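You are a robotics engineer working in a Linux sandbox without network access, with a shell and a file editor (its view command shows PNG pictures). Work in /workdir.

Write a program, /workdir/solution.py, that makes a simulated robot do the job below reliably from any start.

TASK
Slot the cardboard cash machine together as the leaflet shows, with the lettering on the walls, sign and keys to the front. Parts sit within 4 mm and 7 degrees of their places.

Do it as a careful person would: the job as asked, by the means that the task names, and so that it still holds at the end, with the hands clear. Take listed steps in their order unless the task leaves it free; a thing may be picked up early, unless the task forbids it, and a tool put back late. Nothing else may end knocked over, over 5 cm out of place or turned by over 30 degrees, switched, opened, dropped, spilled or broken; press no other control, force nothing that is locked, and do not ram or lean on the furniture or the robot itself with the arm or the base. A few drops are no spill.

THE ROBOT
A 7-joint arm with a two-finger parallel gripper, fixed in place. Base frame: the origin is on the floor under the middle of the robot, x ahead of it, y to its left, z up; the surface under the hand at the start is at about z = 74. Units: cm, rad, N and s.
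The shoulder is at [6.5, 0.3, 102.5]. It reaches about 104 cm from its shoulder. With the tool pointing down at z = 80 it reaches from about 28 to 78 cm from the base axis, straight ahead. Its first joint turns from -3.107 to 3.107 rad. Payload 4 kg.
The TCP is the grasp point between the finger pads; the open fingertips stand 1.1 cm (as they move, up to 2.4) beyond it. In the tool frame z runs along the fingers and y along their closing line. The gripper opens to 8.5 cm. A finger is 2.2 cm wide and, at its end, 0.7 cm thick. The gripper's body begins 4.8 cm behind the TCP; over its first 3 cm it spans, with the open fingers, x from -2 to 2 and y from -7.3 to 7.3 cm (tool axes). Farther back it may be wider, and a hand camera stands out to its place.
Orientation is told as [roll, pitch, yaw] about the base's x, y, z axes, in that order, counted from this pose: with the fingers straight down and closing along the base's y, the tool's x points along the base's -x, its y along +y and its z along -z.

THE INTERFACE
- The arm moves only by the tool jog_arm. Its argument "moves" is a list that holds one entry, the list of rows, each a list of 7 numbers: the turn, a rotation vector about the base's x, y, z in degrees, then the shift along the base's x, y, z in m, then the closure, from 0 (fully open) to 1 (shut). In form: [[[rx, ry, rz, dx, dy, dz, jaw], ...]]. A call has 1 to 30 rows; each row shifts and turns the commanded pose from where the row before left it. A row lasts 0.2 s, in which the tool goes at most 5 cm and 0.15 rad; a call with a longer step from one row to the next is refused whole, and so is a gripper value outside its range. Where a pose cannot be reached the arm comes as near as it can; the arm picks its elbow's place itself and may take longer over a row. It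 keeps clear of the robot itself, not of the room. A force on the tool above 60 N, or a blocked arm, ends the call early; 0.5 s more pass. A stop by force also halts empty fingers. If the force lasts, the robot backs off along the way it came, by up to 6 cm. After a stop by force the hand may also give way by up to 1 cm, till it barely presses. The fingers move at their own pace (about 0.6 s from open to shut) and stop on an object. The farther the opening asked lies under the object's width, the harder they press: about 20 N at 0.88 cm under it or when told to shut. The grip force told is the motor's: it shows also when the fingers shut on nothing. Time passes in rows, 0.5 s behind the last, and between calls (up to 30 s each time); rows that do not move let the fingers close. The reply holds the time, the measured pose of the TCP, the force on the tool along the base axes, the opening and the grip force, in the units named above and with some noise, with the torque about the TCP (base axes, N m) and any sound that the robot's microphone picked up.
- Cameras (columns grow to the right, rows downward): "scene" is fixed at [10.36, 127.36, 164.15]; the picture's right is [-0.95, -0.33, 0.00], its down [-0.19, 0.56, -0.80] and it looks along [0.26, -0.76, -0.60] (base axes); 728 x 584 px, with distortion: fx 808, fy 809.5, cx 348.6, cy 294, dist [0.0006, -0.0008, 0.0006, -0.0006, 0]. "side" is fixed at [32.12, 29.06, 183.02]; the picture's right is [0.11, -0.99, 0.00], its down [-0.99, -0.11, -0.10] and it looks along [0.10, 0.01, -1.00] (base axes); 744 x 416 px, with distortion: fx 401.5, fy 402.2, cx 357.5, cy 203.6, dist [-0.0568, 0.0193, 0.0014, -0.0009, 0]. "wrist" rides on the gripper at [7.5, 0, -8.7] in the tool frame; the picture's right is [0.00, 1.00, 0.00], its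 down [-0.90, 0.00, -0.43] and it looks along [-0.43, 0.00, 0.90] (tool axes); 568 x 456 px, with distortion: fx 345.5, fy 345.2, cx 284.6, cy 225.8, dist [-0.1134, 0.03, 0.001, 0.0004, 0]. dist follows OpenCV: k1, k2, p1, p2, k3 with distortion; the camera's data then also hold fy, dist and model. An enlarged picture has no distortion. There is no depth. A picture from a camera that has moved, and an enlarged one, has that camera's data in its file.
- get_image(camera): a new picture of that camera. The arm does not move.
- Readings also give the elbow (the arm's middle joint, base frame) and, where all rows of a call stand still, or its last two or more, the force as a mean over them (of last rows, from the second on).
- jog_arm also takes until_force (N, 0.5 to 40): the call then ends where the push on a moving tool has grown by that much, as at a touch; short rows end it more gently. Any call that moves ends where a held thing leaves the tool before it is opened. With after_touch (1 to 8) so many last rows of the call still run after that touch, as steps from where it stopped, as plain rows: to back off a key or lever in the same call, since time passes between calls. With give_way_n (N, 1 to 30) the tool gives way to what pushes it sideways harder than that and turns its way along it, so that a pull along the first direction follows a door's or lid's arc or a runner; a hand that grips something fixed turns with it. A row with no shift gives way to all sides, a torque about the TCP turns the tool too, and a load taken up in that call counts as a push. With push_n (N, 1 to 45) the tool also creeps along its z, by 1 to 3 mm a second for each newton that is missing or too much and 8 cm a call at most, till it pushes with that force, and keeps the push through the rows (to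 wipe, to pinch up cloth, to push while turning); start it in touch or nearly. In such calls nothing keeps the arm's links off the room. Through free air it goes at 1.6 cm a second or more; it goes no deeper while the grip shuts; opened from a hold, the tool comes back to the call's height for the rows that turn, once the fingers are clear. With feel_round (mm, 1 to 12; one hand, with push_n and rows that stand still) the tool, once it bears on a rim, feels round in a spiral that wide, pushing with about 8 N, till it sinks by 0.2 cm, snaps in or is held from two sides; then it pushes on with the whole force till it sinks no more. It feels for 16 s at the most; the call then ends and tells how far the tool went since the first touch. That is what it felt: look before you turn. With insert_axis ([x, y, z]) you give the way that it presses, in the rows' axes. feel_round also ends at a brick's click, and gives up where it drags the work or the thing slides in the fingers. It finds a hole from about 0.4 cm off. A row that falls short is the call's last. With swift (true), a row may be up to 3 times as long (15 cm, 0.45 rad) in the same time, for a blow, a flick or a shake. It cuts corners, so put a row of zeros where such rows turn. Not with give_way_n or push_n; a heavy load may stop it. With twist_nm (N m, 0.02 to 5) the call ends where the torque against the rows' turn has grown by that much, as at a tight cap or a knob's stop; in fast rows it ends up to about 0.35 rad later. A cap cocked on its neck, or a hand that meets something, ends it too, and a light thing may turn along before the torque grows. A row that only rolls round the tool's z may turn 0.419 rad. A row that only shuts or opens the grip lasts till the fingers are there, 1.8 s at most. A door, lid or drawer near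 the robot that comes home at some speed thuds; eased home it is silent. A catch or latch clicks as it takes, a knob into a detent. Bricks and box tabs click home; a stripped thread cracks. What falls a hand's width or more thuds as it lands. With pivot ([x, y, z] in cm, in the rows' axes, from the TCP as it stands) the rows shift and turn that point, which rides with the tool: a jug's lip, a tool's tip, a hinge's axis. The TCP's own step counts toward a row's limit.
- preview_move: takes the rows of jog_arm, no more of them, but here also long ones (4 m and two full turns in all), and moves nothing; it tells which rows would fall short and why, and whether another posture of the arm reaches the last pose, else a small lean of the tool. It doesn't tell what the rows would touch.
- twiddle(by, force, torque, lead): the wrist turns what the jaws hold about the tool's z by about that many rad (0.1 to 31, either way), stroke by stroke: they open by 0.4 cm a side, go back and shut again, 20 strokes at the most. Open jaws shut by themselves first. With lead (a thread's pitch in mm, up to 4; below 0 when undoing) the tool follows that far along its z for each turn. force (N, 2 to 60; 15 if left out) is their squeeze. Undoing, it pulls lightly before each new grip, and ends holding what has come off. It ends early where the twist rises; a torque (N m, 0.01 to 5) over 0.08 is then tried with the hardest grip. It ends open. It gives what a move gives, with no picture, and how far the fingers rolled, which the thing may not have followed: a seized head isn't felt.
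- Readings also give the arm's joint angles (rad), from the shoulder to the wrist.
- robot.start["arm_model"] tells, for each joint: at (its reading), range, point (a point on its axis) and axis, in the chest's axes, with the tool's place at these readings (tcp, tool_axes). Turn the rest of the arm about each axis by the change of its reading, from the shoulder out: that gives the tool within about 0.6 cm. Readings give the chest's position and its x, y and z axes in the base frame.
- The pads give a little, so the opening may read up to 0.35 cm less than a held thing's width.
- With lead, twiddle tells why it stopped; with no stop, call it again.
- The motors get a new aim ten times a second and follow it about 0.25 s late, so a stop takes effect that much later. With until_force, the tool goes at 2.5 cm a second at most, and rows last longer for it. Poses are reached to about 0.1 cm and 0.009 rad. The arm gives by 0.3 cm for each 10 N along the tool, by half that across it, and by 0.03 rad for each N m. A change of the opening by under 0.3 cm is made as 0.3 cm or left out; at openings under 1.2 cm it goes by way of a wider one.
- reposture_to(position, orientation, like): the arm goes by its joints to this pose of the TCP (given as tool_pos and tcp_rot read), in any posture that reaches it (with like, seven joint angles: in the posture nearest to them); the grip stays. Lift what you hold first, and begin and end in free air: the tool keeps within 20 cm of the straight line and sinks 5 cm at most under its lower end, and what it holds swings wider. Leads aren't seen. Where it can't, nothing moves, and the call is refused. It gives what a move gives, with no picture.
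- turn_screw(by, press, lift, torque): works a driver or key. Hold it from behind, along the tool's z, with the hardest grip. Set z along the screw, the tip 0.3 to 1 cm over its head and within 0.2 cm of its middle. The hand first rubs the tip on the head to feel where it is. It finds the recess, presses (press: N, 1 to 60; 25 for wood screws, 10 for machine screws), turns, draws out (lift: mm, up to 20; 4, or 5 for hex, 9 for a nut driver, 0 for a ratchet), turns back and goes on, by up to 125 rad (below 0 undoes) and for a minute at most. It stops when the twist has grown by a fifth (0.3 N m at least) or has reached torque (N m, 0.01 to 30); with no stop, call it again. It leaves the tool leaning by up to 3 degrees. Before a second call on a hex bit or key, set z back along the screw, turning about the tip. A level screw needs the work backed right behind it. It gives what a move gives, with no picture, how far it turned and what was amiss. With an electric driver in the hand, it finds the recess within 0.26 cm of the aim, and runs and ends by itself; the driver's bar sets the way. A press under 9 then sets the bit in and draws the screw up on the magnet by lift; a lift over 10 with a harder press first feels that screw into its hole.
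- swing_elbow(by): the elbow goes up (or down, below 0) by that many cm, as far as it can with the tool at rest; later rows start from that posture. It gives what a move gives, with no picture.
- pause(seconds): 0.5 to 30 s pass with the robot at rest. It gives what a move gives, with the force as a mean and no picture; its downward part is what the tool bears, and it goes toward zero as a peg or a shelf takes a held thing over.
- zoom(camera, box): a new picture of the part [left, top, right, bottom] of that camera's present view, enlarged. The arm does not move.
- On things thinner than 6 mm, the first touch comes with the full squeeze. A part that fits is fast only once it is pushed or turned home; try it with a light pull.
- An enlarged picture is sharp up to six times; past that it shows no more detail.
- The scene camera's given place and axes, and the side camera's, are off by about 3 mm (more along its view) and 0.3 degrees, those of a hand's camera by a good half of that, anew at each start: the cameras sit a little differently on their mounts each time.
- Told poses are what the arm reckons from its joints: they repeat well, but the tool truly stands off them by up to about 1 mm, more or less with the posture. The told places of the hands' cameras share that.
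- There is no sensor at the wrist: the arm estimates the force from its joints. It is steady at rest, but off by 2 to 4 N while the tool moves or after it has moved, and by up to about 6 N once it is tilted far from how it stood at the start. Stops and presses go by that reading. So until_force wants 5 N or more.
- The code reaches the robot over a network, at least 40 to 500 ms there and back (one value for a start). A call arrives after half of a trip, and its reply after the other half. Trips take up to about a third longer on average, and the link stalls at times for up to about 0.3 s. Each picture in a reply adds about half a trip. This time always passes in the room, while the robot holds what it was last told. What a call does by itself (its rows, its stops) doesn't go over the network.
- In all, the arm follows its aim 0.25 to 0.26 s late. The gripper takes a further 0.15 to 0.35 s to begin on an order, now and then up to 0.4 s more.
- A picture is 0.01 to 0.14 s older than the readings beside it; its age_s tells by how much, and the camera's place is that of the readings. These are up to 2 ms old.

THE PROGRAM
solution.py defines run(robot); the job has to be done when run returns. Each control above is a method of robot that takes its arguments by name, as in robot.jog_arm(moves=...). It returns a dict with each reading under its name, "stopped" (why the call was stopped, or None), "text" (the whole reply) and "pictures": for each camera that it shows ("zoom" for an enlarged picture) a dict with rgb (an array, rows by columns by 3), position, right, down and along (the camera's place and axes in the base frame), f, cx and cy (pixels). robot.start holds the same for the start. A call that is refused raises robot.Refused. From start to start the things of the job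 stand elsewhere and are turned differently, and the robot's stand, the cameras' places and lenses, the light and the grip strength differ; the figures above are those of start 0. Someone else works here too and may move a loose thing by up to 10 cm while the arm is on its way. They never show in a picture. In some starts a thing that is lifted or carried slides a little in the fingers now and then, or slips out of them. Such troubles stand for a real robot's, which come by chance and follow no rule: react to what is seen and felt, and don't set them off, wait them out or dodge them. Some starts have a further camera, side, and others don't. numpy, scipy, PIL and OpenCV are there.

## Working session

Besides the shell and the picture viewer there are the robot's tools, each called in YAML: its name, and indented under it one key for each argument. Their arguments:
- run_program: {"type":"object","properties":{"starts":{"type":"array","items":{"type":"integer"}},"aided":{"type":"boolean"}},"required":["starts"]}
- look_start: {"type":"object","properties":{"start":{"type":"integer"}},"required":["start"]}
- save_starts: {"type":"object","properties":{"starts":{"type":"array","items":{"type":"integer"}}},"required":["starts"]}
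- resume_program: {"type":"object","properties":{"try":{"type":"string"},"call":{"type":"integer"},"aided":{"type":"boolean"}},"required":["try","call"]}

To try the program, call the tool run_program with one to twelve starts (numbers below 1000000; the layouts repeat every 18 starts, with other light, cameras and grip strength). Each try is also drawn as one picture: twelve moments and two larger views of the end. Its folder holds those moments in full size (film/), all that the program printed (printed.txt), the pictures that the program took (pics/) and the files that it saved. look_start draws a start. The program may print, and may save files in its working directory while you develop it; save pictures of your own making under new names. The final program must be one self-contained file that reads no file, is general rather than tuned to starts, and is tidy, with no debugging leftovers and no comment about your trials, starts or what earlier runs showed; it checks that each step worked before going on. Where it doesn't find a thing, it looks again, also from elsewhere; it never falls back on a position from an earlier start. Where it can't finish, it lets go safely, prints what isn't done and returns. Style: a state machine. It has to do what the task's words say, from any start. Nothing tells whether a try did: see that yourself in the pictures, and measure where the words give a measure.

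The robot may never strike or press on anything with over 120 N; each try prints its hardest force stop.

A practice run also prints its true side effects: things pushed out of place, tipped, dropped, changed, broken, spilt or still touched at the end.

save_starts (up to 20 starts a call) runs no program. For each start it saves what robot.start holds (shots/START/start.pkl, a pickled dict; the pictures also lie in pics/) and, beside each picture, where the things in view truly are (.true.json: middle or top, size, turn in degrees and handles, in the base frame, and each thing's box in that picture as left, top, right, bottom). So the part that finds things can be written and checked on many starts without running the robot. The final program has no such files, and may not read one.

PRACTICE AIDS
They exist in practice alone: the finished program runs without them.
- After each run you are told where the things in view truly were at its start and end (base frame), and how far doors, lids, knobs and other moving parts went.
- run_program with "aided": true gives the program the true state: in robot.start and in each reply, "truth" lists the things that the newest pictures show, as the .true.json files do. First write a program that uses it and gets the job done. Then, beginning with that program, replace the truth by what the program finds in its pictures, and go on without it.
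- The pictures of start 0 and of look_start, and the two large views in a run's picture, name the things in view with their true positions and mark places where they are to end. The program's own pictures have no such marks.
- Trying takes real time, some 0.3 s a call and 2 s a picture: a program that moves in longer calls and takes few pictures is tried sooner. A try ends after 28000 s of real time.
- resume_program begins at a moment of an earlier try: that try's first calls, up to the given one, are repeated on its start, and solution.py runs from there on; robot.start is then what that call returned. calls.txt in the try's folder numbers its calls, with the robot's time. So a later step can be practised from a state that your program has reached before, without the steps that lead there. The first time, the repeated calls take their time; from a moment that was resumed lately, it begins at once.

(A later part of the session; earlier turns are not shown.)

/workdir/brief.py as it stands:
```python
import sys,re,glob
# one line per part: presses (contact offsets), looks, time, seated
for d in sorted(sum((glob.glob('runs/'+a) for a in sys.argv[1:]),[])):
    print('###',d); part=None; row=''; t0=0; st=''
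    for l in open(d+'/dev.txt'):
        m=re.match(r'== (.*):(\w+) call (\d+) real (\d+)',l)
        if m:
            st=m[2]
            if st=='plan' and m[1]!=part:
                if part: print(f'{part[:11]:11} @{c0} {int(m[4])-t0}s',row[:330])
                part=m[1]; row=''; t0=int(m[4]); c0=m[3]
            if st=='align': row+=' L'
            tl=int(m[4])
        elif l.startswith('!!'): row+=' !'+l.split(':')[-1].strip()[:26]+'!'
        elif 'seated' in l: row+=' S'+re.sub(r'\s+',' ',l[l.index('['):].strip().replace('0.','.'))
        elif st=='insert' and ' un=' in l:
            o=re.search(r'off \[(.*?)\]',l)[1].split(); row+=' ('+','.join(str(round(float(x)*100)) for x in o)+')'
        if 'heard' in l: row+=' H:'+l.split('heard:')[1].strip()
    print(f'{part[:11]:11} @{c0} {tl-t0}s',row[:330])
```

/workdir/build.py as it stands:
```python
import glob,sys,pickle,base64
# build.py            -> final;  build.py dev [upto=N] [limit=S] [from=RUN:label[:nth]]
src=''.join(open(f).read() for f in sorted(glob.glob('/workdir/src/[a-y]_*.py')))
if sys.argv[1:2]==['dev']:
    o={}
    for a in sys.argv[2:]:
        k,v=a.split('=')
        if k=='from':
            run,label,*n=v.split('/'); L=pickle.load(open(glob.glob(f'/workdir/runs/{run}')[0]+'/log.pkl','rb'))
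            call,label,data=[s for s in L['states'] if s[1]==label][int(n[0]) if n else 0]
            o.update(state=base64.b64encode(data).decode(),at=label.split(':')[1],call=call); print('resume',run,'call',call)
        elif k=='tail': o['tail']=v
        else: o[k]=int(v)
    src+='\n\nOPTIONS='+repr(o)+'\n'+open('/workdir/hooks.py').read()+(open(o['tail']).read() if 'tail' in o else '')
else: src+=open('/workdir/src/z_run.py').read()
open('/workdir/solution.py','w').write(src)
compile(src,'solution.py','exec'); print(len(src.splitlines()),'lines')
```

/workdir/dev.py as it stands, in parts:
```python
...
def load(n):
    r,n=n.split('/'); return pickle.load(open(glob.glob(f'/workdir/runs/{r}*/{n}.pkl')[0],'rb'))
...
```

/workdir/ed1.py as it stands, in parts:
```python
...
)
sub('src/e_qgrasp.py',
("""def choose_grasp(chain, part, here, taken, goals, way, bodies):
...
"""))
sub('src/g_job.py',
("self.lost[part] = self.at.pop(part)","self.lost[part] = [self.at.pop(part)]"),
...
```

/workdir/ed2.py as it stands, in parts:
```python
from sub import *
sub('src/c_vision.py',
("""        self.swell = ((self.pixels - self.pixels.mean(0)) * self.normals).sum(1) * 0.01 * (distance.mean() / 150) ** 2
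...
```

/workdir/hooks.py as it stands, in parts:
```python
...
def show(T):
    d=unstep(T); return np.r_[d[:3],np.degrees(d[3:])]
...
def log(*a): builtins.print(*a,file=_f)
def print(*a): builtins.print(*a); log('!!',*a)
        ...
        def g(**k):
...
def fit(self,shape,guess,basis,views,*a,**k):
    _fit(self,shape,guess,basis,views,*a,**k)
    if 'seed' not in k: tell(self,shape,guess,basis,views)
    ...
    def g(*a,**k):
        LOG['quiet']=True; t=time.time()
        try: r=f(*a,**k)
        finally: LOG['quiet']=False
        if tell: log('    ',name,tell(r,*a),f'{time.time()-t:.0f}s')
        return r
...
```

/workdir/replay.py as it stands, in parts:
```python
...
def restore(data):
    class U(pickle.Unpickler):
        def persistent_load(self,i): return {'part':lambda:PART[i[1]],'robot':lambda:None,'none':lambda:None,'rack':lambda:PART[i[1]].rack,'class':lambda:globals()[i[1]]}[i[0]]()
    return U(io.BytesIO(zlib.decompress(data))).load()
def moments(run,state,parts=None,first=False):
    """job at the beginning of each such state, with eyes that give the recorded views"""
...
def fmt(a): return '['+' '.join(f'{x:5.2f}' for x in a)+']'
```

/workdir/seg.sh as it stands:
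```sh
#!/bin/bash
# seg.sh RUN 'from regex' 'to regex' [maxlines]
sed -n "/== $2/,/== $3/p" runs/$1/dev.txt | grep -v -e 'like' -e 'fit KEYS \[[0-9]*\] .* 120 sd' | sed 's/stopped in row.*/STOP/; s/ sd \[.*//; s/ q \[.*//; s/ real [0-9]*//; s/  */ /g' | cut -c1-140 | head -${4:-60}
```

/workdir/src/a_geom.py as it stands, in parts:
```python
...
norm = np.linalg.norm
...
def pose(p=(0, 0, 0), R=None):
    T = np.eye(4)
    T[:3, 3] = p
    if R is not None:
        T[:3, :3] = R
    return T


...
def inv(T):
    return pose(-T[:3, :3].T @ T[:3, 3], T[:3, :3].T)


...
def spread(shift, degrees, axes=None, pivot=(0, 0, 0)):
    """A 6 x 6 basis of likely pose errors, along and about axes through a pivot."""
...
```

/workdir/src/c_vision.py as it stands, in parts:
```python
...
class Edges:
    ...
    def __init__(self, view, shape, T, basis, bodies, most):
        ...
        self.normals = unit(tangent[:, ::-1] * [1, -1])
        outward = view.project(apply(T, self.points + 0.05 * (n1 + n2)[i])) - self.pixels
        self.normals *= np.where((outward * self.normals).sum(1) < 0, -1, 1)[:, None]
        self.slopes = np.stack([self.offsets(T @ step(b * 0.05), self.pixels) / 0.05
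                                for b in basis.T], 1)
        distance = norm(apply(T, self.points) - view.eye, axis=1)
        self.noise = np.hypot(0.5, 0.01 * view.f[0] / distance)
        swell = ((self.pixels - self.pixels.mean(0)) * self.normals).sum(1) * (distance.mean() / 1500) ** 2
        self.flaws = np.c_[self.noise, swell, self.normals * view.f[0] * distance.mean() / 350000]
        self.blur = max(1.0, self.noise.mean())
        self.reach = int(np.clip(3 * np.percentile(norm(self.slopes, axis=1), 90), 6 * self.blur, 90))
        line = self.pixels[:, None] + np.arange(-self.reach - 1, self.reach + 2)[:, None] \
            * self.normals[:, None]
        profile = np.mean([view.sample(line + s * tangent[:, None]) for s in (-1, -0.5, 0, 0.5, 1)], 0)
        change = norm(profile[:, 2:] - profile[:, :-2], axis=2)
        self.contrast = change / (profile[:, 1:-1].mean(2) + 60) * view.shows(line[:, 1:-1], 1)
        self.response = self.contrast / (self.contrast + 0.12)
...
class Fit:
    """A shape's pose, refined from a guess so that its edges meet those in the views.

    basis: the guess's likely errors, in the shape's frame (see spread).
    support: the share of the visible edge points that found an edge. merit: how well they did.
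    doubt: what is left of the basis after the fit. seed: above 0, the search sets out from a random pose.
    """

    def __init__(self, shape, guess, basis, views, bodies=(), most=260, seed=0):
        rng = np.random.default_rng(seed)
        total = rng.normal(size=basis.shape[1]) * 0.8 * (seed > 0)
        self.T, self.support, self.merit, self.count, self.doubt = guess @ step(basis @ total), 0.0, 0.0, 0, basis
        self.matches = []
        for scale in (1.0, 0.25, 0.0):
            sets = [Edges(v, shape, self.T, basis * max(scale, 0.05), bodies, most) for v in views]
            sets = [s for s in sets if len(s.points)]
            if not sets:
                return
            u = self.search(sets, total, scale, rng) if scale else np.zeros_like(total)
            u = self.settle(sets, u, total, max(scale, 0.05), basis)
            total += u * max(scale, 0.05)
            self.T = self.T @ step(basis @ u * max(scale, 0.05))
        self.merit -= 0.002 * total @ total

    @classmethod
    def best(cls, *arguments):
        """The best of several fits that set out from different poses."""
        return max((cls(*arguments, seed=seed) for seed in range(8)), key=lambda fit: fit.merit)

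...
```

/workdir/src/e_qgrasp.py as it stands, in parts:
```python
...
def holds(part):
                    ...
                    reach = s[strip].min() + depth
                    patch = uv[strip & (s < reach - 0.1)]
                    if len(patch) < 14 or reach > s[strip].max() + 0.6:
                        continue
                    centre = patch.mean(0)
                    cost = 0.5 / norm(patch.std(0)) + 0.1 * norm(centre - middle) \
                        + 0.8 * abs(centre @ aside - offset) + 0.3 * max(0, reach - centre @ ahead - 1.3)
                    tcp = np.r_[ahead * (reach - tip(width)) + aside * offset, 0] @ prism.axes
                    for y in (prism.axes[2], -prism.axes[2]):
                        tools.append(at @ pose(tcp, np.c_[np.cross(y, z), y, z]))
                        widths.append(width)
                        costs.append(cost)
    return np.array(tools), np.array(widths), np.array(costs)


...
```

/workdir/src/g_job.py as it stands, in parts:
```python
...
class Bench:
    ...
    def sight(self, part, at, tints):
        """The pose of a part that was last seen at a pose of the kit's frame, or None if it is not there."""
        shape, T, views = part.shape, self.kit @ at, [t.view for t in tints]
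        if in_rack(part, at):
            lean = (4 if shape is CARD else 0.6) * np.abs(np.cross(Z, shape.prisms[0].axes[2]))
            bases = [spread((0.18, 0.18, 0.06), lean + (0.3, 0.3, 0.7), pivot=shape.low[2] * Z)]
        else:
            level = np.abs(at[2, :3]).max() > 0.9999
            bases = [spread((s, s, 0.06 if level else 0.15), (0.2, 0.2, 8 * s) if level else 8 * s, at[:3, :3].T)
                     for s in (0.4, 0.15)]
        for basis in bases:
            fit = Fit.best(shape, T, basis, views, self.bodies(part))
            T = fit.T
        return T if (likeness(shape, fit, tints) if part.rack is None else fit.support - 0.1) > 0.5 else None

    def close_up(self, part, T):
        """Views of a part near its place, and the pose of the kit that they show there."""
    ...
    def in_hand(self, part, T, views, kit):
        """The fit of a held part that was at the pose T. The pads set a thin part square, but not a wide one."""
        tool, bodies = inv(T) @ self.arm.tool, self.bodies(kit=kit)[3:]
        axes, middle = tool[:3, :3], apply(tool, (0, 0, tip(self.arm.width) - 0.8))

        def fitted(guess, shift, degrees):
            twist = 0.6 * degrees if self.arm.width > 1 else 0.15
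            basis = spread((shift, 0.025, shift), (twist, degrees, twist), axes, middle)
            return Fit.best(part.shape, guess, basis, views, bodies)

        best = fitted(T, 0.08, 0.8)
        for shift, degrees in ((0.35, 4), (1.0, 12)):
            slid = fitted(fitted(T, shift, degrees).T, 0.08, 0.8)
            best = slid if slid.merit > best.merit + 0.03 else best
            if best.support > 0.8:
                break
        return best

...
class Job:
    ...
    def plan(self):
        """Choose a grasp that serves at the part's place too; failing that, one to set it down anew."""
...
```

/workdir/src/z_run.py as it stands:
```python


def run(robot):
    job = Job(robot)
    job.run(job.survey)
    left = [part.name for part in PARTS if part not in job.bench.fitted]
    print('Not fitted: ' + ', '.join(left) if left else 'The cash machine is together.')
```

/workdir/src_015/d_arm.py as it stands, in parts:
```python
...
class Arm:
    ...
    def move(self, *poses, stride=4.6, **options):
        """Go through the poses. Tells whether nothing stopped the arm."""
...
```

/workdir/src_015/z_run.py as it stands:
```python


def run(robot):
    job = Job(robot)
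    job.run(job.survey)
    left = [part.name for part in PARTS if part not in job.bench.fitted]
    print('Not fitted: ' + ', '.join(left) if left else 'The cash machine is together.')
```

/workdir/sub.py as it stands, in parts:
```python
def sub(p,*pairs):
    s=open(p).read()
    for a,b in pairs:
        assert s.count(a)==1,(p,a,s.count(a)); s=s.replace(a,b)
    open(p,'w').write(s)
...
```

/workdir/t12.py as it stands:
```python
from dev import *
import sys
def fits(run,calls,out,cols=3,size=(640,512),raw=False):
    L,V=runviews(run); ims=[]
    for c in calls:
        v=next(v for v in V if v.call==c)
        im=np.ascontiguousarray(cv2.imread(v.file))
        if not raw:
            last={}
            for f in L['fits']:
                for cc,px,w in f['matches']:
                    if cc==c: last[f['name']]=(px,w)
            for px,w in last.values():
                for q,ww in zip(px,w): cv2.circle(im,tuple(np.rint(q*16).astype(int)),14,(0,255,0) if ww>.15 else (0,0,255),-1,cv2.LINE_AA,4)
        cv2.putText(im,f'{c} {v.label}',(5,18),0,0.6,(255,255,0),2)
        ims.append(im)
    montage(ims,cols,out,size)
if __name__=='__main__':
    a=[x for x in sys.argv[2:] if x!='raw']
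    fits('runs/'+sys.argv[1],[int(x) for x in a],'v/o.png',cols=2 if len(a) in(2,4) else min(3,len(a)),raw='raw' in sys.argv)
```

```bash
cd /workdir; cat > t24.py <<'E'
from replay import *
_b=Fit.best
for run,name in [a.split(':') for a in sys.argv[1:]]:
    j=next(moments(run,'align',[name])); b=j.bench; p=j.part; T=j.arm.tool@inv(j.grasp.tool)
    views,kit=b.close_up(p,T)
    def best(*a):
        f=_b(*a); print('  ',fmt(show(inv(T)@f.T)),f'{f.support:.2f}/{f.merit:.3f}',[f'{m[4].mean():.2f}' for m in f.matches],'sd',fmt(norm(f.doubt[:3],axis=1))); return f
    Fit.best=best; print(run,name); b.in_hand(p,T,views,kit)
    if j.old: print('   sight was',fmt(show(inv(b.kit@p.rack)@j.grasp.taken)))
E
python t24.py '015_start8:front wall' 014_start3:screen '015_start14:back wall' '015_start8:screen' '014_start3:left bearer'
```

```text
015_start8 front wall
   [ 0.03  0.15  0.02  0.63  0.19 -0.21] 0.96/0.603 ['0.67', '0.60'] sd [ 0.01  0.05  0.06]
   [ 0.01  0.34  0.26  1.23  0.35 -0.18] 0.95/0.613 ['0.68', '0.61'] sd [ 0.01  0.09  0.11]
   [ 0.00  0.37  0.25  0.75  0.52 -0.18] 0.95/0.633 ['0.68', '0.62'] sd [ 0.01  0.05  0.06]
   sight was [ 0.04  0.01 -0.00  0.02  0.09 -0.20]
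014_start3 screen
   [-0.02 -0.23 -0.08 -0.42  0.40  0.06] 0.98/0.699 ['0.68', '0.75'] sd [ 0.01  0.04  0.04]
   [-0.02 -0.29 -0.06 -0.44  0.42  0.06] 0.99/0.714 ['0.69', '0.75'] sd [ 0.01  0.05  0.05]
   [-0.03 -0.30 -0.05 -0.42  0.55  0.07] 0.99/0.735 ['0.69', '0.75'] sd [ 0.01  0.04  0.04]
   sight was [ 0.06  0.12  0.01  0.09  0.00  0.48]
015_start14 back wall
   [ 0.01 -0.19 -0.32 -2.51  0.12  0.17] 0.98/0.689 ['0.70', '0.73'] sd [ 0.01  0.03  0.04]
   [ 0.00 -0.12 -0.34 -2.48  0.15  0.22] 0.98/0.718 ['0.72', '0.73'] sd [ 0.01  0.03  0.05]
   [ 0.02 -0.15 -0.36 -2.54  0.08  0.16] 0.98/0.717 ['0.68', '0.73'] sd [ 0.01  0.03  0.05]
   sight was [-0.09 -0.16  0.01  0.08  0.82 -0.49]
015_start8 screen
   [ 0.05  0.16  0.05  0.12 -0.06 -0.04] 0.95/0.587 ['0.60', '0.60'] sd [ 0.01  0.04  0.04]
   [-0.03  0.51  0.43  0.50  0.26  0.11] 0.92/0.592 ['0.57', '0.62'] sd [ 0.01  0.06  0.05]
   [-0.04  0.55  0.46  0.57  0.32  0.17] 0.91/0.608 ['0.60', '0.61'] sd [ 0.01  0.04  0.04]
   sight was [ 0.05  0.02 -0.00  0.07  0.14 -0.54]
014_start3 left bearer
   [ 0.23 -0.05 -0.04 -0.20 -0.01 -0.15] 0.94/0.586 ['0.59', '0.63'] sd [ 0.01  0.01  0.02]
   [ 0.24 -0.06 -0.05 -0.17  0.10 -0.17] 0.94/0.602 ['0.59', '0.63'] sd [ 0.01  0.01  0.02]
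   [ 0.24 -0.07 -0.05 -0.31  0.17 -0.18] 0.95/0.616 ['0.59', '0.63'] sd [ 0.01  0.01  0.02]
   sight was [-0.14 -0.02  0.07  0.19 -0.05  0.32]
```

```bash
cd /workdir; cat > ed3.py <<'E'
from sub import *
sub('src/c_vision.py',("/ 350000]","/ 230000]"),
("""        self.merit -= 0.002 * total @ total
""","""        self.strain = 0.002 * total @ total
"""),
("key=lambda fit: fit.merit)","key=lambda fit: fit.merit - fit.strain)"),
("        self.matches = []\n","        self.strain, self.matches = 0.0, []\n"),
("    doubt: what is left of the basis after the fit. seed: above 0, the search sets out from a random pose.",
 "    strain: how far the pose had to move. doubt: what is left of the basis after the fit.\n    seed: above 0, the search sets out from a random pose."))
sub('src/g_job.py',("slid.merit > best.merit + 0.03","slid.merit > best.merit + 0.04"),
("bases = [spread((0.18, 0.18, 0.06), lean","bases = [spread((0.13, 0.13, 0.06), lean"))
sub('src/e_qgrasp.py',
("""                    for y in (prism.axes[2], -prism.axes[2]):
""","""                    for y in (prism.axes[2], -prism.axes[2]):
                        toward_camera = (prism.axes @ np.cross(y, z))[:2] @ aside
                        end_unseen = width < 1 and ((t[s < reach + 1] - offset) * toward_camera).max() > 7.7
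"""),("costs.append(cost)","costs.append(cost + 0.35 * end_unseen)"))
E
python ed3.py;  python t24.py '015_start8:front wall' 014_start3:screen '015_start14:back wall' '015_start8:screen' '014_start3:left bearer' | grep -v sight; cat > t25.py <<'E'
from replay import *
# grasps for each recorded plan
for r in sys.argv[1:]:
    L=pickle.load(open(f'runs/{r}/log.pkl','rb')); done=set()
    for call,label,data in L['states']:
        if label.endswith(':plan') and label not in done:
            done.add(label); j=restore(data); j.shunned=[]; t=time.time()
            try: j.plan(); g=j.grasp; print(r,label[:12].ljust(12),'STAGE'*j.staging,f'c{g.cost:.2f} w{g.width} o{g.opening:.1f}',fmt(g.tool[:3,3]),fmt(g.tool[:3,2]),fmt(g.tool[:3,0]),f'{time.time()-t:.0f}s')
            except Setback as e: print(r,label,e)
E
python t25.py 015_start1 | head -1; python t25.py 015_start10 | tail -7
```

```text
015_start8 front wall
   [ 0.01  0.10  0.05  0.86  0.36 -0.22] 0.94/0.613 ['0.66', '0.60'] sd [ 0.01  0.06  0.06]
   [ 0.01  0.34  0.26  1.14  0.35 -0.18] 0.96/0.631 ['0.69', '0.61'] sd [ 0.01  0.12  0.14]
   [ 0.00  0.36  0.24  0.71  0.54 -0.18] 0.95/0.637 ['0.68', '0.62'] sd [ 0.01  0.06  0.06]
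014_start3 screen
   [-0.01 -0.18 -0.08 -0.38  0.40  0.04] 0.98/0.724 ['0.67', '0.74'] sd [ 0.01  0.05  0.05]
   [-0.02 -0.27 -0.04 -0.42  0.45  0.06] 0.99/0.727 ['0.68', '0.74'] sd [ 0.01  0.07  0.06]
   [-0.03 -0.27 -0.04 -0.42  0.58  0.07] 0.99/0.731 ['0.67', '0.75'] sd [ 0.01  0.05  0.05]
015_start14 back wall
   [ 0.01 -0.20 -0.32 -2.49  0.13  0.19] 0.98/0.728 ['0.72', '0.73'] sd [ 0.01  0.03  0.05]
   [ 0.00 -0.14 -0.36 -2.49  0.14  0.22] 0.98/0.725 ['0.72', '0.73'] sd [ 0.01  0.04  0.07]
   [-0.00 -0.13 -0.36 -2.46  0.18  0.25] 0.99/0.729 ['0.73', '0.73'] sd [ 0.01  0.03  0.05]
015_start8 screen
   [ 0.03  0.11  0.03  0.05  0.10  0.01] 0.96/0.598 ['0.61', '0.60'] sd [ 0.01  0.05  0.05]
   [-0.03  0.55  0.43  0.48  0.23  0.14] 0.93/0.612 ['0.59', '0.62'] sd [ 0.01  0.07  0.07]
   [-0.04  0.57  0.45  0.50  0.30  0.17] 0.92/0.615 ['0.61', '0.62'] sd [ 0.01  0.05  0.05]
014_start3 left bearer
   [ 0.23 -0.05 -0.04 -0.20 -0.05 -0.16] 0.94/0.614 ['0.59', '0.63'] sd [ 0.01  0.01  0.02]
   [ 0.24 -0.06 -0.05 -0.18  0.12 -0.17] 0.95/0.620 ['0.59', '0.63'] sd [ 0.01  0.01  0.02]
   [ 0.24 -0.07 -0.05 -0.31  0.12 -0.19] 0.95/0.617 ['0.59', '0.63'] sd [ 0.01  0.01  0.02]
015_start1 battery:plan STAGE c1.40 w2.6 o3.6 [-2.31  0.00  0.80] [ 1.00  0.00  0.00] [ 0.00  0.00 -1.00] 5s
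015_start10 right side w  c1.45 w0.6 o1.6 [ 1.28  0.00 -0.15] [ 0.61  0.00 -0.79] [ 0.79  0.00  0.61] 1s
015_start10 left side wa  c1.70 w0.6 o1.6 [-3.71  0.00 -0.06] [ 0.71  0.00 -0.71] [-0.71  0.00 -0.71] 1s
015_start10 front wall:p  c0.88 w0.6 o1.6 [ 0.00 -2.72  2.56] [ 0.00 -0.00 -1.00] [ 0.00 -1.00  0.00] 1s
015_start10 back wall:pl  c2.18 w0.6 o1.6 [ 0.00  0.07  7.27] [ 0.00  0.61 -0.79] [ 0.00  0.79  0.61] 2s
015_start10 screen:plan   c1.15 w0.6 o1.6 [ 0.00 -3.24  3.74] [ 0.00  0.13 -0.99] [ 0.00 -0.99 -0.13] 1s
015_start10 deck:plan     c3.25 w1.8 o4.0 [-0.50  5.21  3.03] [ 0.54  0.45 -0.71] [ 0.54  0.45  0.71] 1s
015_start10 card:plan     c1.02 w0.3 o1.3 [ 0.00  0.00  5.02] [-0.00  0.00 -1.00] [ 1.00  0.00 -0.00] 1s
```

```bash
cd /workdir; python build.py dev limit=2700 patience=5; python -m pyflakes solution.py 2>/dev/null | head
```

```text
2039 lines
```

run_program:
  starts: [1,14,20,22]

```text
start 1: the program ran to its end; ended at 748 s after 441 calls; force stops 0; side effects: none; picture: runs/016_start1/film.png
truly, at the start (base frame, cm): yellow motor middle [37.4, 16.1, 75.7], turned 36.0 degrees; red battery middle [41.9, -16.4, 74.8], turned 25.0 degrees; card sleeve middle [39.5, 2.5, 77.5], turned -90.0 degrees; white receipt roll middle [36.6, 7.9, 76.3], turned 62.0 degrees; roller bearer middle [40.0, 58.5, 77.4], turned 0.0 degrees; roller bearer middle [40.0, 54.3, 77.4], turned 0.0 degrees; note roller middle [37.0, 46.5, 76.3], turned 0.0 degrees; note roller middle [42.0, 46.5, 76.3], turned 0.0 degrees; play money bundle middle [36.8, 36.2, 75.4], turned -88.0 degrees; side wall middle [43.0, 67.5, 82.9], turned 0.0 degrees; side wall middle [43.0, 63.0, 82.9], turned 0.0 degrees; front wall middle [55.0, 0.0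, 77.8], turned -90.0 degrees; back wall middle [65.0, 0.0, 81.8], turned -90.0 degrees; screen panel middle [60.0, 0.0, 78.8], turned -90.0 degrees; deck panel middle [60.8, 57.5, 77.0], turned -90.0 degrees; key block middle [35.2, 26.3, 75.4], turned 167.0 degrees
truly, at the end (base frame, cm): yellow motor middle [52.3, 25.9, 76.9], turned 0.0 degrees; red battery middle [59.6, 25.0, 78.4], turned 90.0 degrees; card sleeve middle [52.2, 22.7, 78.7], turned -90.0 degrees; white receipt roll middle [59.9, 32.1, 78.1], turned 106.0 degrees; roller bearer middle [52.9, 35.8, 78.0], turned 0.0 degrees; roller bearer middle [52.9, 28.6, 78.0], turned 0.0 degrees; note roller middle [55.1, 32.2, 79.0], turned -179.0 degrees; note roller middle [50.7, 32.2, 79.0], turned -179.0 degrees; play money bundle middle [53.1, 32.2, 80.5], turned 90.0 degrees; side wall middle [55.1, 37.5, 83.5], turned 0.0 degrees; side wall middle [55.1, 20.5, 83.5], turned 0.0 degrees; front wall middle [48.5, 29.0, 79.6], turned -90.0 degrees; back wall middle [61.7, 29.0, 83.6], turned -90.0 degrees; screen panel middle [58.1, 29.0, 86.6], turned -90.0 degrees; deck panel middle [51.9, 28.9, 83.6], turned -90.0 degrees; key block middle [52.1, 29.4, 83.5], turned -90.0 degrees
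battery: it has been shifted
key block: it has been shifted
fitted 19 sim 748.1 real 1309

start 14: the program ran to its end; ended at 749 s after 502 calls; force stops 0; side effects: none; picture: runs/016_start14/film.png
truly, at the start (base frame, cm): yellow motor middle [17.2, -50.6, 75.7], turned -15.0 degrees; red battery middle [21.7, -38.0, 76.4], turned 49.0 degrees; card sleeve middle [11.4, -56.1, 77.5], turned -143.0 degrees; white receipt roll middle [21.4, -47.0, 76.3], turned 167.0 degrees; roller bearer middle [59.0, -11.7, 77.4], turned -45.0 degrees; roller bearer middle [56.1, -14.6, 77.4], turned -45.0 degrees; note roller middle [48.4, -18.0, 76.3], turned -45.0 degrees; note roller middle [52.0, -21.6, 76.3], turned -45.0 degrees; play money bundle middle [39.5, -26.3, 75.4], turned -22.0 degrees; side wall middle [67.5, -7.4, 82.9], turned -45.0 degrees; side wall middle [64.3, -10.6, 82.9], turned -45.0 degrees; front wall middle [28.3, -63.6, 77.8], turned -135.0 degrees; back wall middle [35.3, -70.7, 81.8], turned -135.0 degrees; screen panel middle [31.8, -67.2, 78.8], turned -135.0 degrees; deck panel middle [73.1, -27.1, 77.0], turned -135.0 degrees; key block middle [34.3, -35.0, 75.4], turned -135.0 degrees
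truly, at the end (base frame, cm): yellow motor middle [44.7, -43.4, 76.9], turned -45.0 degrees; red battery middle [49.2, -49.1, 78.4], turned -135.0 degrees; card sleeve middle [42.6, -45.4, 78.8], turned 45.0 degrees; white receipt roll middle [54.4, -44.5, 78.1], turned -163.0 degrees; roller bearer middle [52.1, -36.8, 78.0], turned -45.0 degrees; roller bearer middle [47.0, -41.9, 78.0], turned -45.0 degrees; note roller middle [51.2, -40.8, 79.0], turned -178.0 degrees; note roller middle [48.0, -37.7, 79.0], turned -143.0 degrees; play money bundle middle [49.7, -39.5, 80.5], turned -135.0 degrees; side wall middle [54.8, -37.2, 83.5], turned -45.0 degrees; side wall middle [42.8, -49.2, 83.5], turned -45.0 degrees; front wall middle [44.2, -38.6, 79.6], turned -135.0 degrees; back wall middle [53.4, -47.9, 83.6], turned -135.0 degrees; screen panel middle [50.9, -45.3, 86.6], turned -135.0 degrees; deck panel middle [46.5, -41.0, 83.6], turned -135.0 degrees; key block middle [46.9, -40.7, 83.5], turned -135.0 degrees
card sleeve: it does not sit in its place
card sleeve: the card sleeve is not where it was
card sleeve: the card sleeve is not where it was
card sleeve: the card sleeve is not where it was
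card sleeve: the card sleeve is not where it was
front wall: it does not sit in its place
card: it has been shifted
card: it has slipped out of the fingers
fitted 19 sim 748.7 real 1385

start 20: the program ran to its end; ended at 611 s after 410 calls; force stops 0; side effects: none; picture: runs/016_start20/film.png
truly, at the start (base frame, cm): yellow motor middle [34.2, 6.4, 75.7], turned 127.0 degrees; red battery middle [42.3, -13.2, 77.2], turned -66.0 degrees; card sleeve middle [39.8, 0.0, 77.5], turned -96.0 degrees; white receipt roll middle [32.3, -10.7, 75.5], turned 140.0 degrees; roller bearer middle [40.0, 53.5, 77.4], turned 0.0 degrees; roller bearer middle [40.0, 49.3, 77.4], turned 0.0 degrees; note roller middle [37.0, 41.5, 76.3], turned 0.0 degrees; note roller middle [42.0, 41.5, 76.3], turned 0.0 degrees; play money bundle middle [34.9, 31.5, 75.4], turned 72.0 degrees; side wall middle [43.0, 62.5, 82.9], turned 0.0 degrees; side wall middle [43.0, 58.0, 82.9], turned 0.0 degrees; front wall middle [55.0, -5.0, 77.8], turned -90.0 degrees; back wall middle [65.0, -5.0, 81.8], turned -90.0 degrees; screen panel middle [60.0, -5.0, 78.8], turned -90.0 degrees; deck panel middle [60.8, 52.5, 77.0], turned -90.0 degrees; key block middle [39.0, 19.5, 75.4], turned -90.0 degrees
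truly, at the end (base frame, cm): yellow motor middle [52.3, 21.0, 76.9], turned -1.0 degrees; red battery middle [59.5, 20.1, 78.4], turned 90.0 degrees; card sleeve middle [52.3, 17.8, 78.7], turned -90.0 degrees; white receipt roll middle [59.9, 27.1, 78.1], turned -158.0 degrees; roller bearer middle [52.9, 30.9, 78.0], turned 0.0 degrees; roller bearer middle [52.9, 23.7, 78.0], turned 0.0 degrees; note roller middle [55.1, 27.4, 79.0], turned 180.0 degrees; note roller middle [50.7, 27.4, 79.0], turned -180.0 degrees; play money bundle middle [53.1, 27.2, 80.5], turned -90.0 degrees; side wall middle [55.1, 32.6, 83.5], turned 0.0 degrees; side wall middle [55.0, 15.6, 83.5], turned 0.0 degrees; front wall middle [48.5, 24.1, 79.6], turned -90.0 degrees; back wall middle [61.6, 24.1, 83.6], turned -90.0 degrees; screen panel middle [58.0, 24.1, 86.6], turned -90.0 degrees; deck panel middle [52.0, 24.1, 83.6], turned -90.0 degrees; key block middle [52.1, 24.6, 83.5], turned -90.0 degrees
fitted 19 sim 611.3 real 1086

start 22: the program ran to its end; ended at 631 s after 431 calls; force stops 0; side effects: none; picture: runs/016_start22/film.png
truly, at the start (base frame, cm): yellow motor middle [32.5, 40.7, 75.4], turned 94.0 degrees; red battery middle [37.0, 19.1, 77.2], turned -10.0 degrees; card sleeve middle [34.8, 6.9, 77.5], turned -124.0 degrees; white receipt roll middle [35.3, -3.4, 76.3], turned 126.0 degrees; roller bearer middle [40.0, 63.5, 77.4], turned 0.0 degrees; roller bearer middle [40.0, 59.3, 77.4], turned 0.0 degrees; note roller middle [37.0, 51.5, 76.3], turned 0.0 degrees; note roller middle [42.0, 51.5, 76.3], turned 0.0 degrees; play money bundle middle [40.1, 41.0, 75.4], turned -9.0 degrees; side wall middle [43.0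, 72.5, 82.9], turned 0.0 degrees; side wall middle [43.0, 68.0, 82.9], turned 0.0 degrees; front wall middle [55.0, 5.0, 77.8], turned -90.0 degrees; back wall middle [65.0, 5.0, 81.8], turned -90.0 degrees; screen panel middle [60.0, 5.0, 78.8], turned -90.0 degrees; deck panel middle [60.9, 62.5, 77.0], turned -90.0 degrees; key block middle [35.5, 29.7, 75.4], turned -142.0 degrees
truly, at the end (base frame, cm): yellow motor middle [52.2, 31.0, 76.9], turned 0.0 degrees; red battery middle [59.5, 30.1, 78.4], turned 91.0 degrees; card sleeve middle [52.3, 27.7, 78.7], turned -90.0 degrees; white receipt roll middle [59.8, 37.1, 78.1], turned -115.0 degrees; roller bearer middle [52.8, 40.9, 78.0], turned 0.0 degrees; roller bearer middle [52.8, 33.6, 78.0], turned 0.0 degrees; note roller middle [55.0, 37.3, 79.0], turned 180.0 degrees; note roller middle [50.6, 37.4, 79.0], turned 180.0 degrees; play money bundle middle [53.0, 37.3, 80.5], turned 90.0 degrees; side wall middle [55.1, 42.6, 83.5], turned 0.0 degrees; side wall middle [55.1, 25.6, 83.5], turned 0.0 degrees; front wall middle [48.5, 34.0, 79.6], turned -90.0 degrees; back wall middle [61.7, 34.1, 83.6], turned -90.0 degrees; screen panel middle [58.1, 34.1, 86.6], turned -90.0 degrees; deck panel middle [52.0, 34.0, 83.6], turned -90.0 degrees; key block middle [52.1, 34.6, 83.5], turned -90.0 degrees
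deck: it does not sit in its place
fitted 19 sim 630.5 real 1180
```

View /workdir/runs/016_start20/film.png

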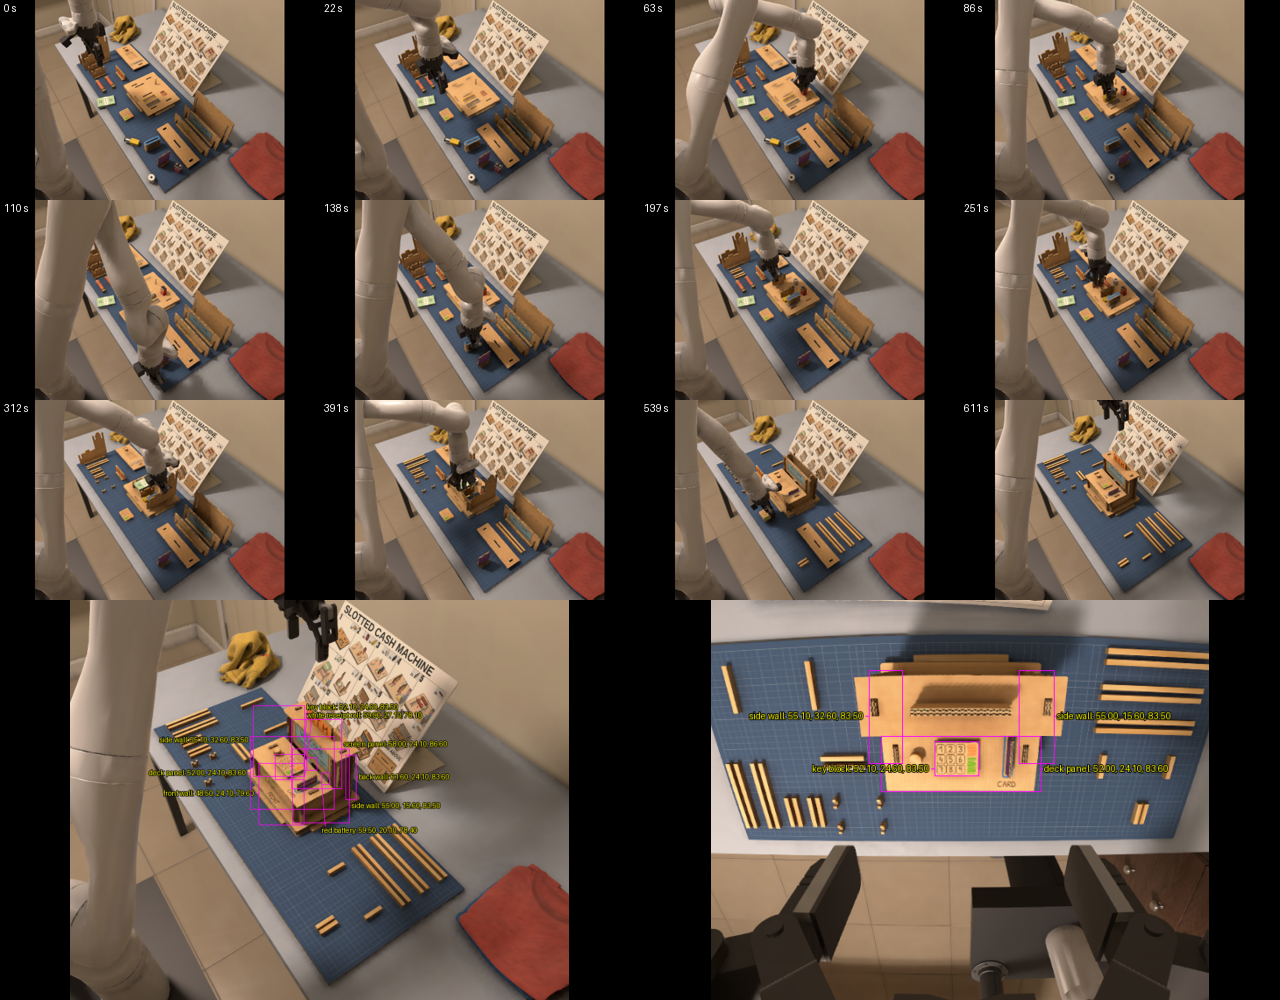

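```bash
cd /workdir; cp -r src src_016; python brief.py '016*' | sed 's/ S\[.*\]$//' | grep -v -E '^.{11} @[0-9]+ [0-9]+s  L( \([-0-9]+,[-0-9]+,[0-9]{3,4}\))* \([-0-9]+,[-0-9]+,-?1?[0-9]\)$'
```

```text
### runs/016_start1
battery     @28 113s  !it has been shifted! (-2,5,11) L (-6,3,-1)
receipt rol @86 54s  L (3,-2,10) (1,0,-4)
card sleeve @106 62s  L (7,-1,54) (-3,1,2)
right side  @227 71s  L L (2,0,9)
left side w @249 72s  L (1,2,97) (-3,-9,-2)
key block   @372 97s  !it has been shifted! L (5,6,16) (-13,-5,15) (7,2,18) L (6,0,14)
### runs/016_start14
battery     @29 63s  L (8,-8,51) (3,5,-10)
motor       @49 45s  L (3,-1,48) (-3,-1,0)
receipt rol @69 60s  L (-3,1,7) (1,1,-4)
card sleeve @91 144s  L (1,1,37) (5,-4,35) (11,12,10) !it does not sit in its pla! !the card sleeve is not whe! !the card sleeve is not whe! !the card sleeve is not whe! !the card sleeve is not whe! !!! SKIP!
left bearer @175 67s  L (3,-4,92) (6,4,94) (-6,-2,2)
right side  @253 71s  L (8,-2,93) (-12,3,88) (-7,-1,-5)
front wall  @294 128s  L (2,1,139) (7,2,75) (10,16,65) !it does not sit in its pla! L (-7,2,32) (-8,-1,34)
back wall   @333 86s  L (-187,0,1064) (-2,1,467) (6,-5,-11) (8,-7,-13)
card        @396 147s  !it has been shifted! !it has slipped out of the ! L (-2,4,170) (5,-10,143) (19,-19,129) (1,-4,135) (13,-12,110) (5,-5,107) (4,-7,102) (-3,-27,-24)
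### runs/016_start20
battery     @28 63s  L (3,-3,44) (-3,3,-10)
receipt rol @68 54s  L (3,1,8) (4,-1,3)
card sleeve @88 52s  L (-5,2,57) (3,7,2)
left side w @229 69s  L (-6,-8,95) (7,10,127) (-3,-3,10)
card        @333 64s  L (-4,-1,186) (2,3,17) (7,5,11)
### runs/016_start22
receipt rol @66 54s  L (-1,6,8) (-2,2,-2)
right side  @204 102s  L (6,2,97) (-3,-1,99) (-11,-20,119) L (3,-2,104) (-6,7,4)
left side w @231 59s  L (4,5,94) (-1,1,0)
deck        @313 117s  L (2,3,12) !it does not sit in its pla! L (1,5,26) (2,10,21)
card        @354 54s  L (-5,7,170) (8,-3,19) (11,-1,16)
```

```bash
cd /workdir; ./seg.sh 016_start14 'card sleeve:align' 'card sleeve:scan' 40 | cut -c1-125; grep -h seated runs/016_start*/dev.txt | awk '{l=$0; sub(/.*\[/,"",l); sub(/\]/,"",l); split(l,a," "); if (a[1]^2+a[2]^2+a[3]^2>0.2^2 || a[4]^2+a[5]^2>4) print}' | sed 's/  */ /g'
```

```text
== card sleeve:align call 102
 fit group [103] [ 0.08 -0.04 0.08 0.02 0.00 -0.04] 0.96/0.65 188
 fit group [104] [-0.09 0.09 -0.13 -0.15 0.00 -0.05] 1.00/0.69 334
 fit SLEEVE [103, 104] [ 0.03 -0.13 -0.04 0.27 -0.15 0.31] 0.90/0.64 292
 fit SLEEVE [103, 104] [ 0.03 -0.13 -0.05 0.29 -0.11 0.33] 0.90/0.63 299
 fit SLEEVE [103, 104] [ 0.01 -0.01 0.05 -1.20 0.18 -0.09] 0.81/0.52 312
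== card sleeve:insert call 104
 105 jog 2 t 161.1 off [-0.02 -0.01 1.01] rot [-0.38 0.03 -0.00] F [0.4, 0.3, 0.6] w 6.12 8.7 4s 
 106 jog 9 un=6 t 163.5 off [0.01 0.01 0.37] rot [-0.20 0.08 -0.12] F [0.8, 0.4, 1.5] w 6.12 9.6 5s STOP
 107 jog 10 un=6 t 166.0 off [ 0.05 -0.04 0.35] rot [-0.32 -0.03 -0.12] F [0.5, 0.1, 0.7] w 6.12 9.2 7s STOP
 108 jog 5 un=13 t 167.7 off [0.11 0.12 0.10] rot [-0.26 -0.20 -0.06] F [1.0, 1.6, 8.4] w 6.12 9.8 5s 
== card sleeve:release call 108
 109 jog 1 t 169.4 off [0.08 0.11 0.10] rot [-0.26 -0.20 -0.06] F [0.6, -0.5, 0.5] w 7.31 0.1 5s 
 110 jog 4 t 170.9 [42.26, -45.72, 85.61] F [-0.3, 0.0, -1.1] w 7.27 0.1 2s 
== card sleeve:verify call 110
 fit group [111] [ 0.04 -0.05 0.03 0.04 -0.00 0.11] 0.96/0.71 251
 fit group [112] [-0.03 0.07 -0.10 -0.23 0.10 -0.11] 0.95/0.65 384
 fit SLEEVE [111, 112] [-0.22 -0.06 -0.02 -0.04 -0.77 0.46] 0.63/0.38 438
!! card sleeve: it does not sit in its place
== card sleeve:recover call 112
 113 jog 4 t 173.9 [42.26, -45.72, 89.62] F [0.0, 1.0, -1.1] w 7.88 0.0 2s 
== card sleeve:choose call 113
== card sleeve:plan call 113
 choose_grasp c0.67 w1.8 o2.8 r2.9 tcp[-0.02 0.00 2.12] z[-0.00 0.00 -1.00] cam[-1.00 0.00 0.00] 0s
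== card sleeve:approach call 113
 115 jog 14 t 178.3 [42.82, -45.8, 86.11] F [-0.1, 0.5, -1.1] w 2.77 0.1
 fit SLEEVE [116] [-0.62 0.15 0.02 0.09 0.00 -0.17] 0.76/0.56 148
 fit SLEEVE [116] [-0.01 0.00 0.01 0.02 0.01 -0.00] 0.78/0.56 148
 fit MONEY [117] [-0.01 -0.10 -0.03 -0.54 -0.90 -0.05] 1.00/0.81 120
!! card sleeve: the card sleeve is not where it was
== card sleeve:recover call 117
 118 jog 4 t 181.5 [42.84, -45.82, 90.2] F [0.8, 0.5, -1.4] w 3.35 0.1 2s 
== card sleeve:choose call 118
== card sleeve:scan call 118
 seated back wall [ 0.11 -0.18 -0.15 -1.13 -0.67 0.23]
 seated card [-0.12 0.02 -0.58 -4.05 2.94 -0.46]
```

```bash
cd /workdir; python t12.py 016_start14 103 104 111 112 116 117
```

```text
(no output)
```

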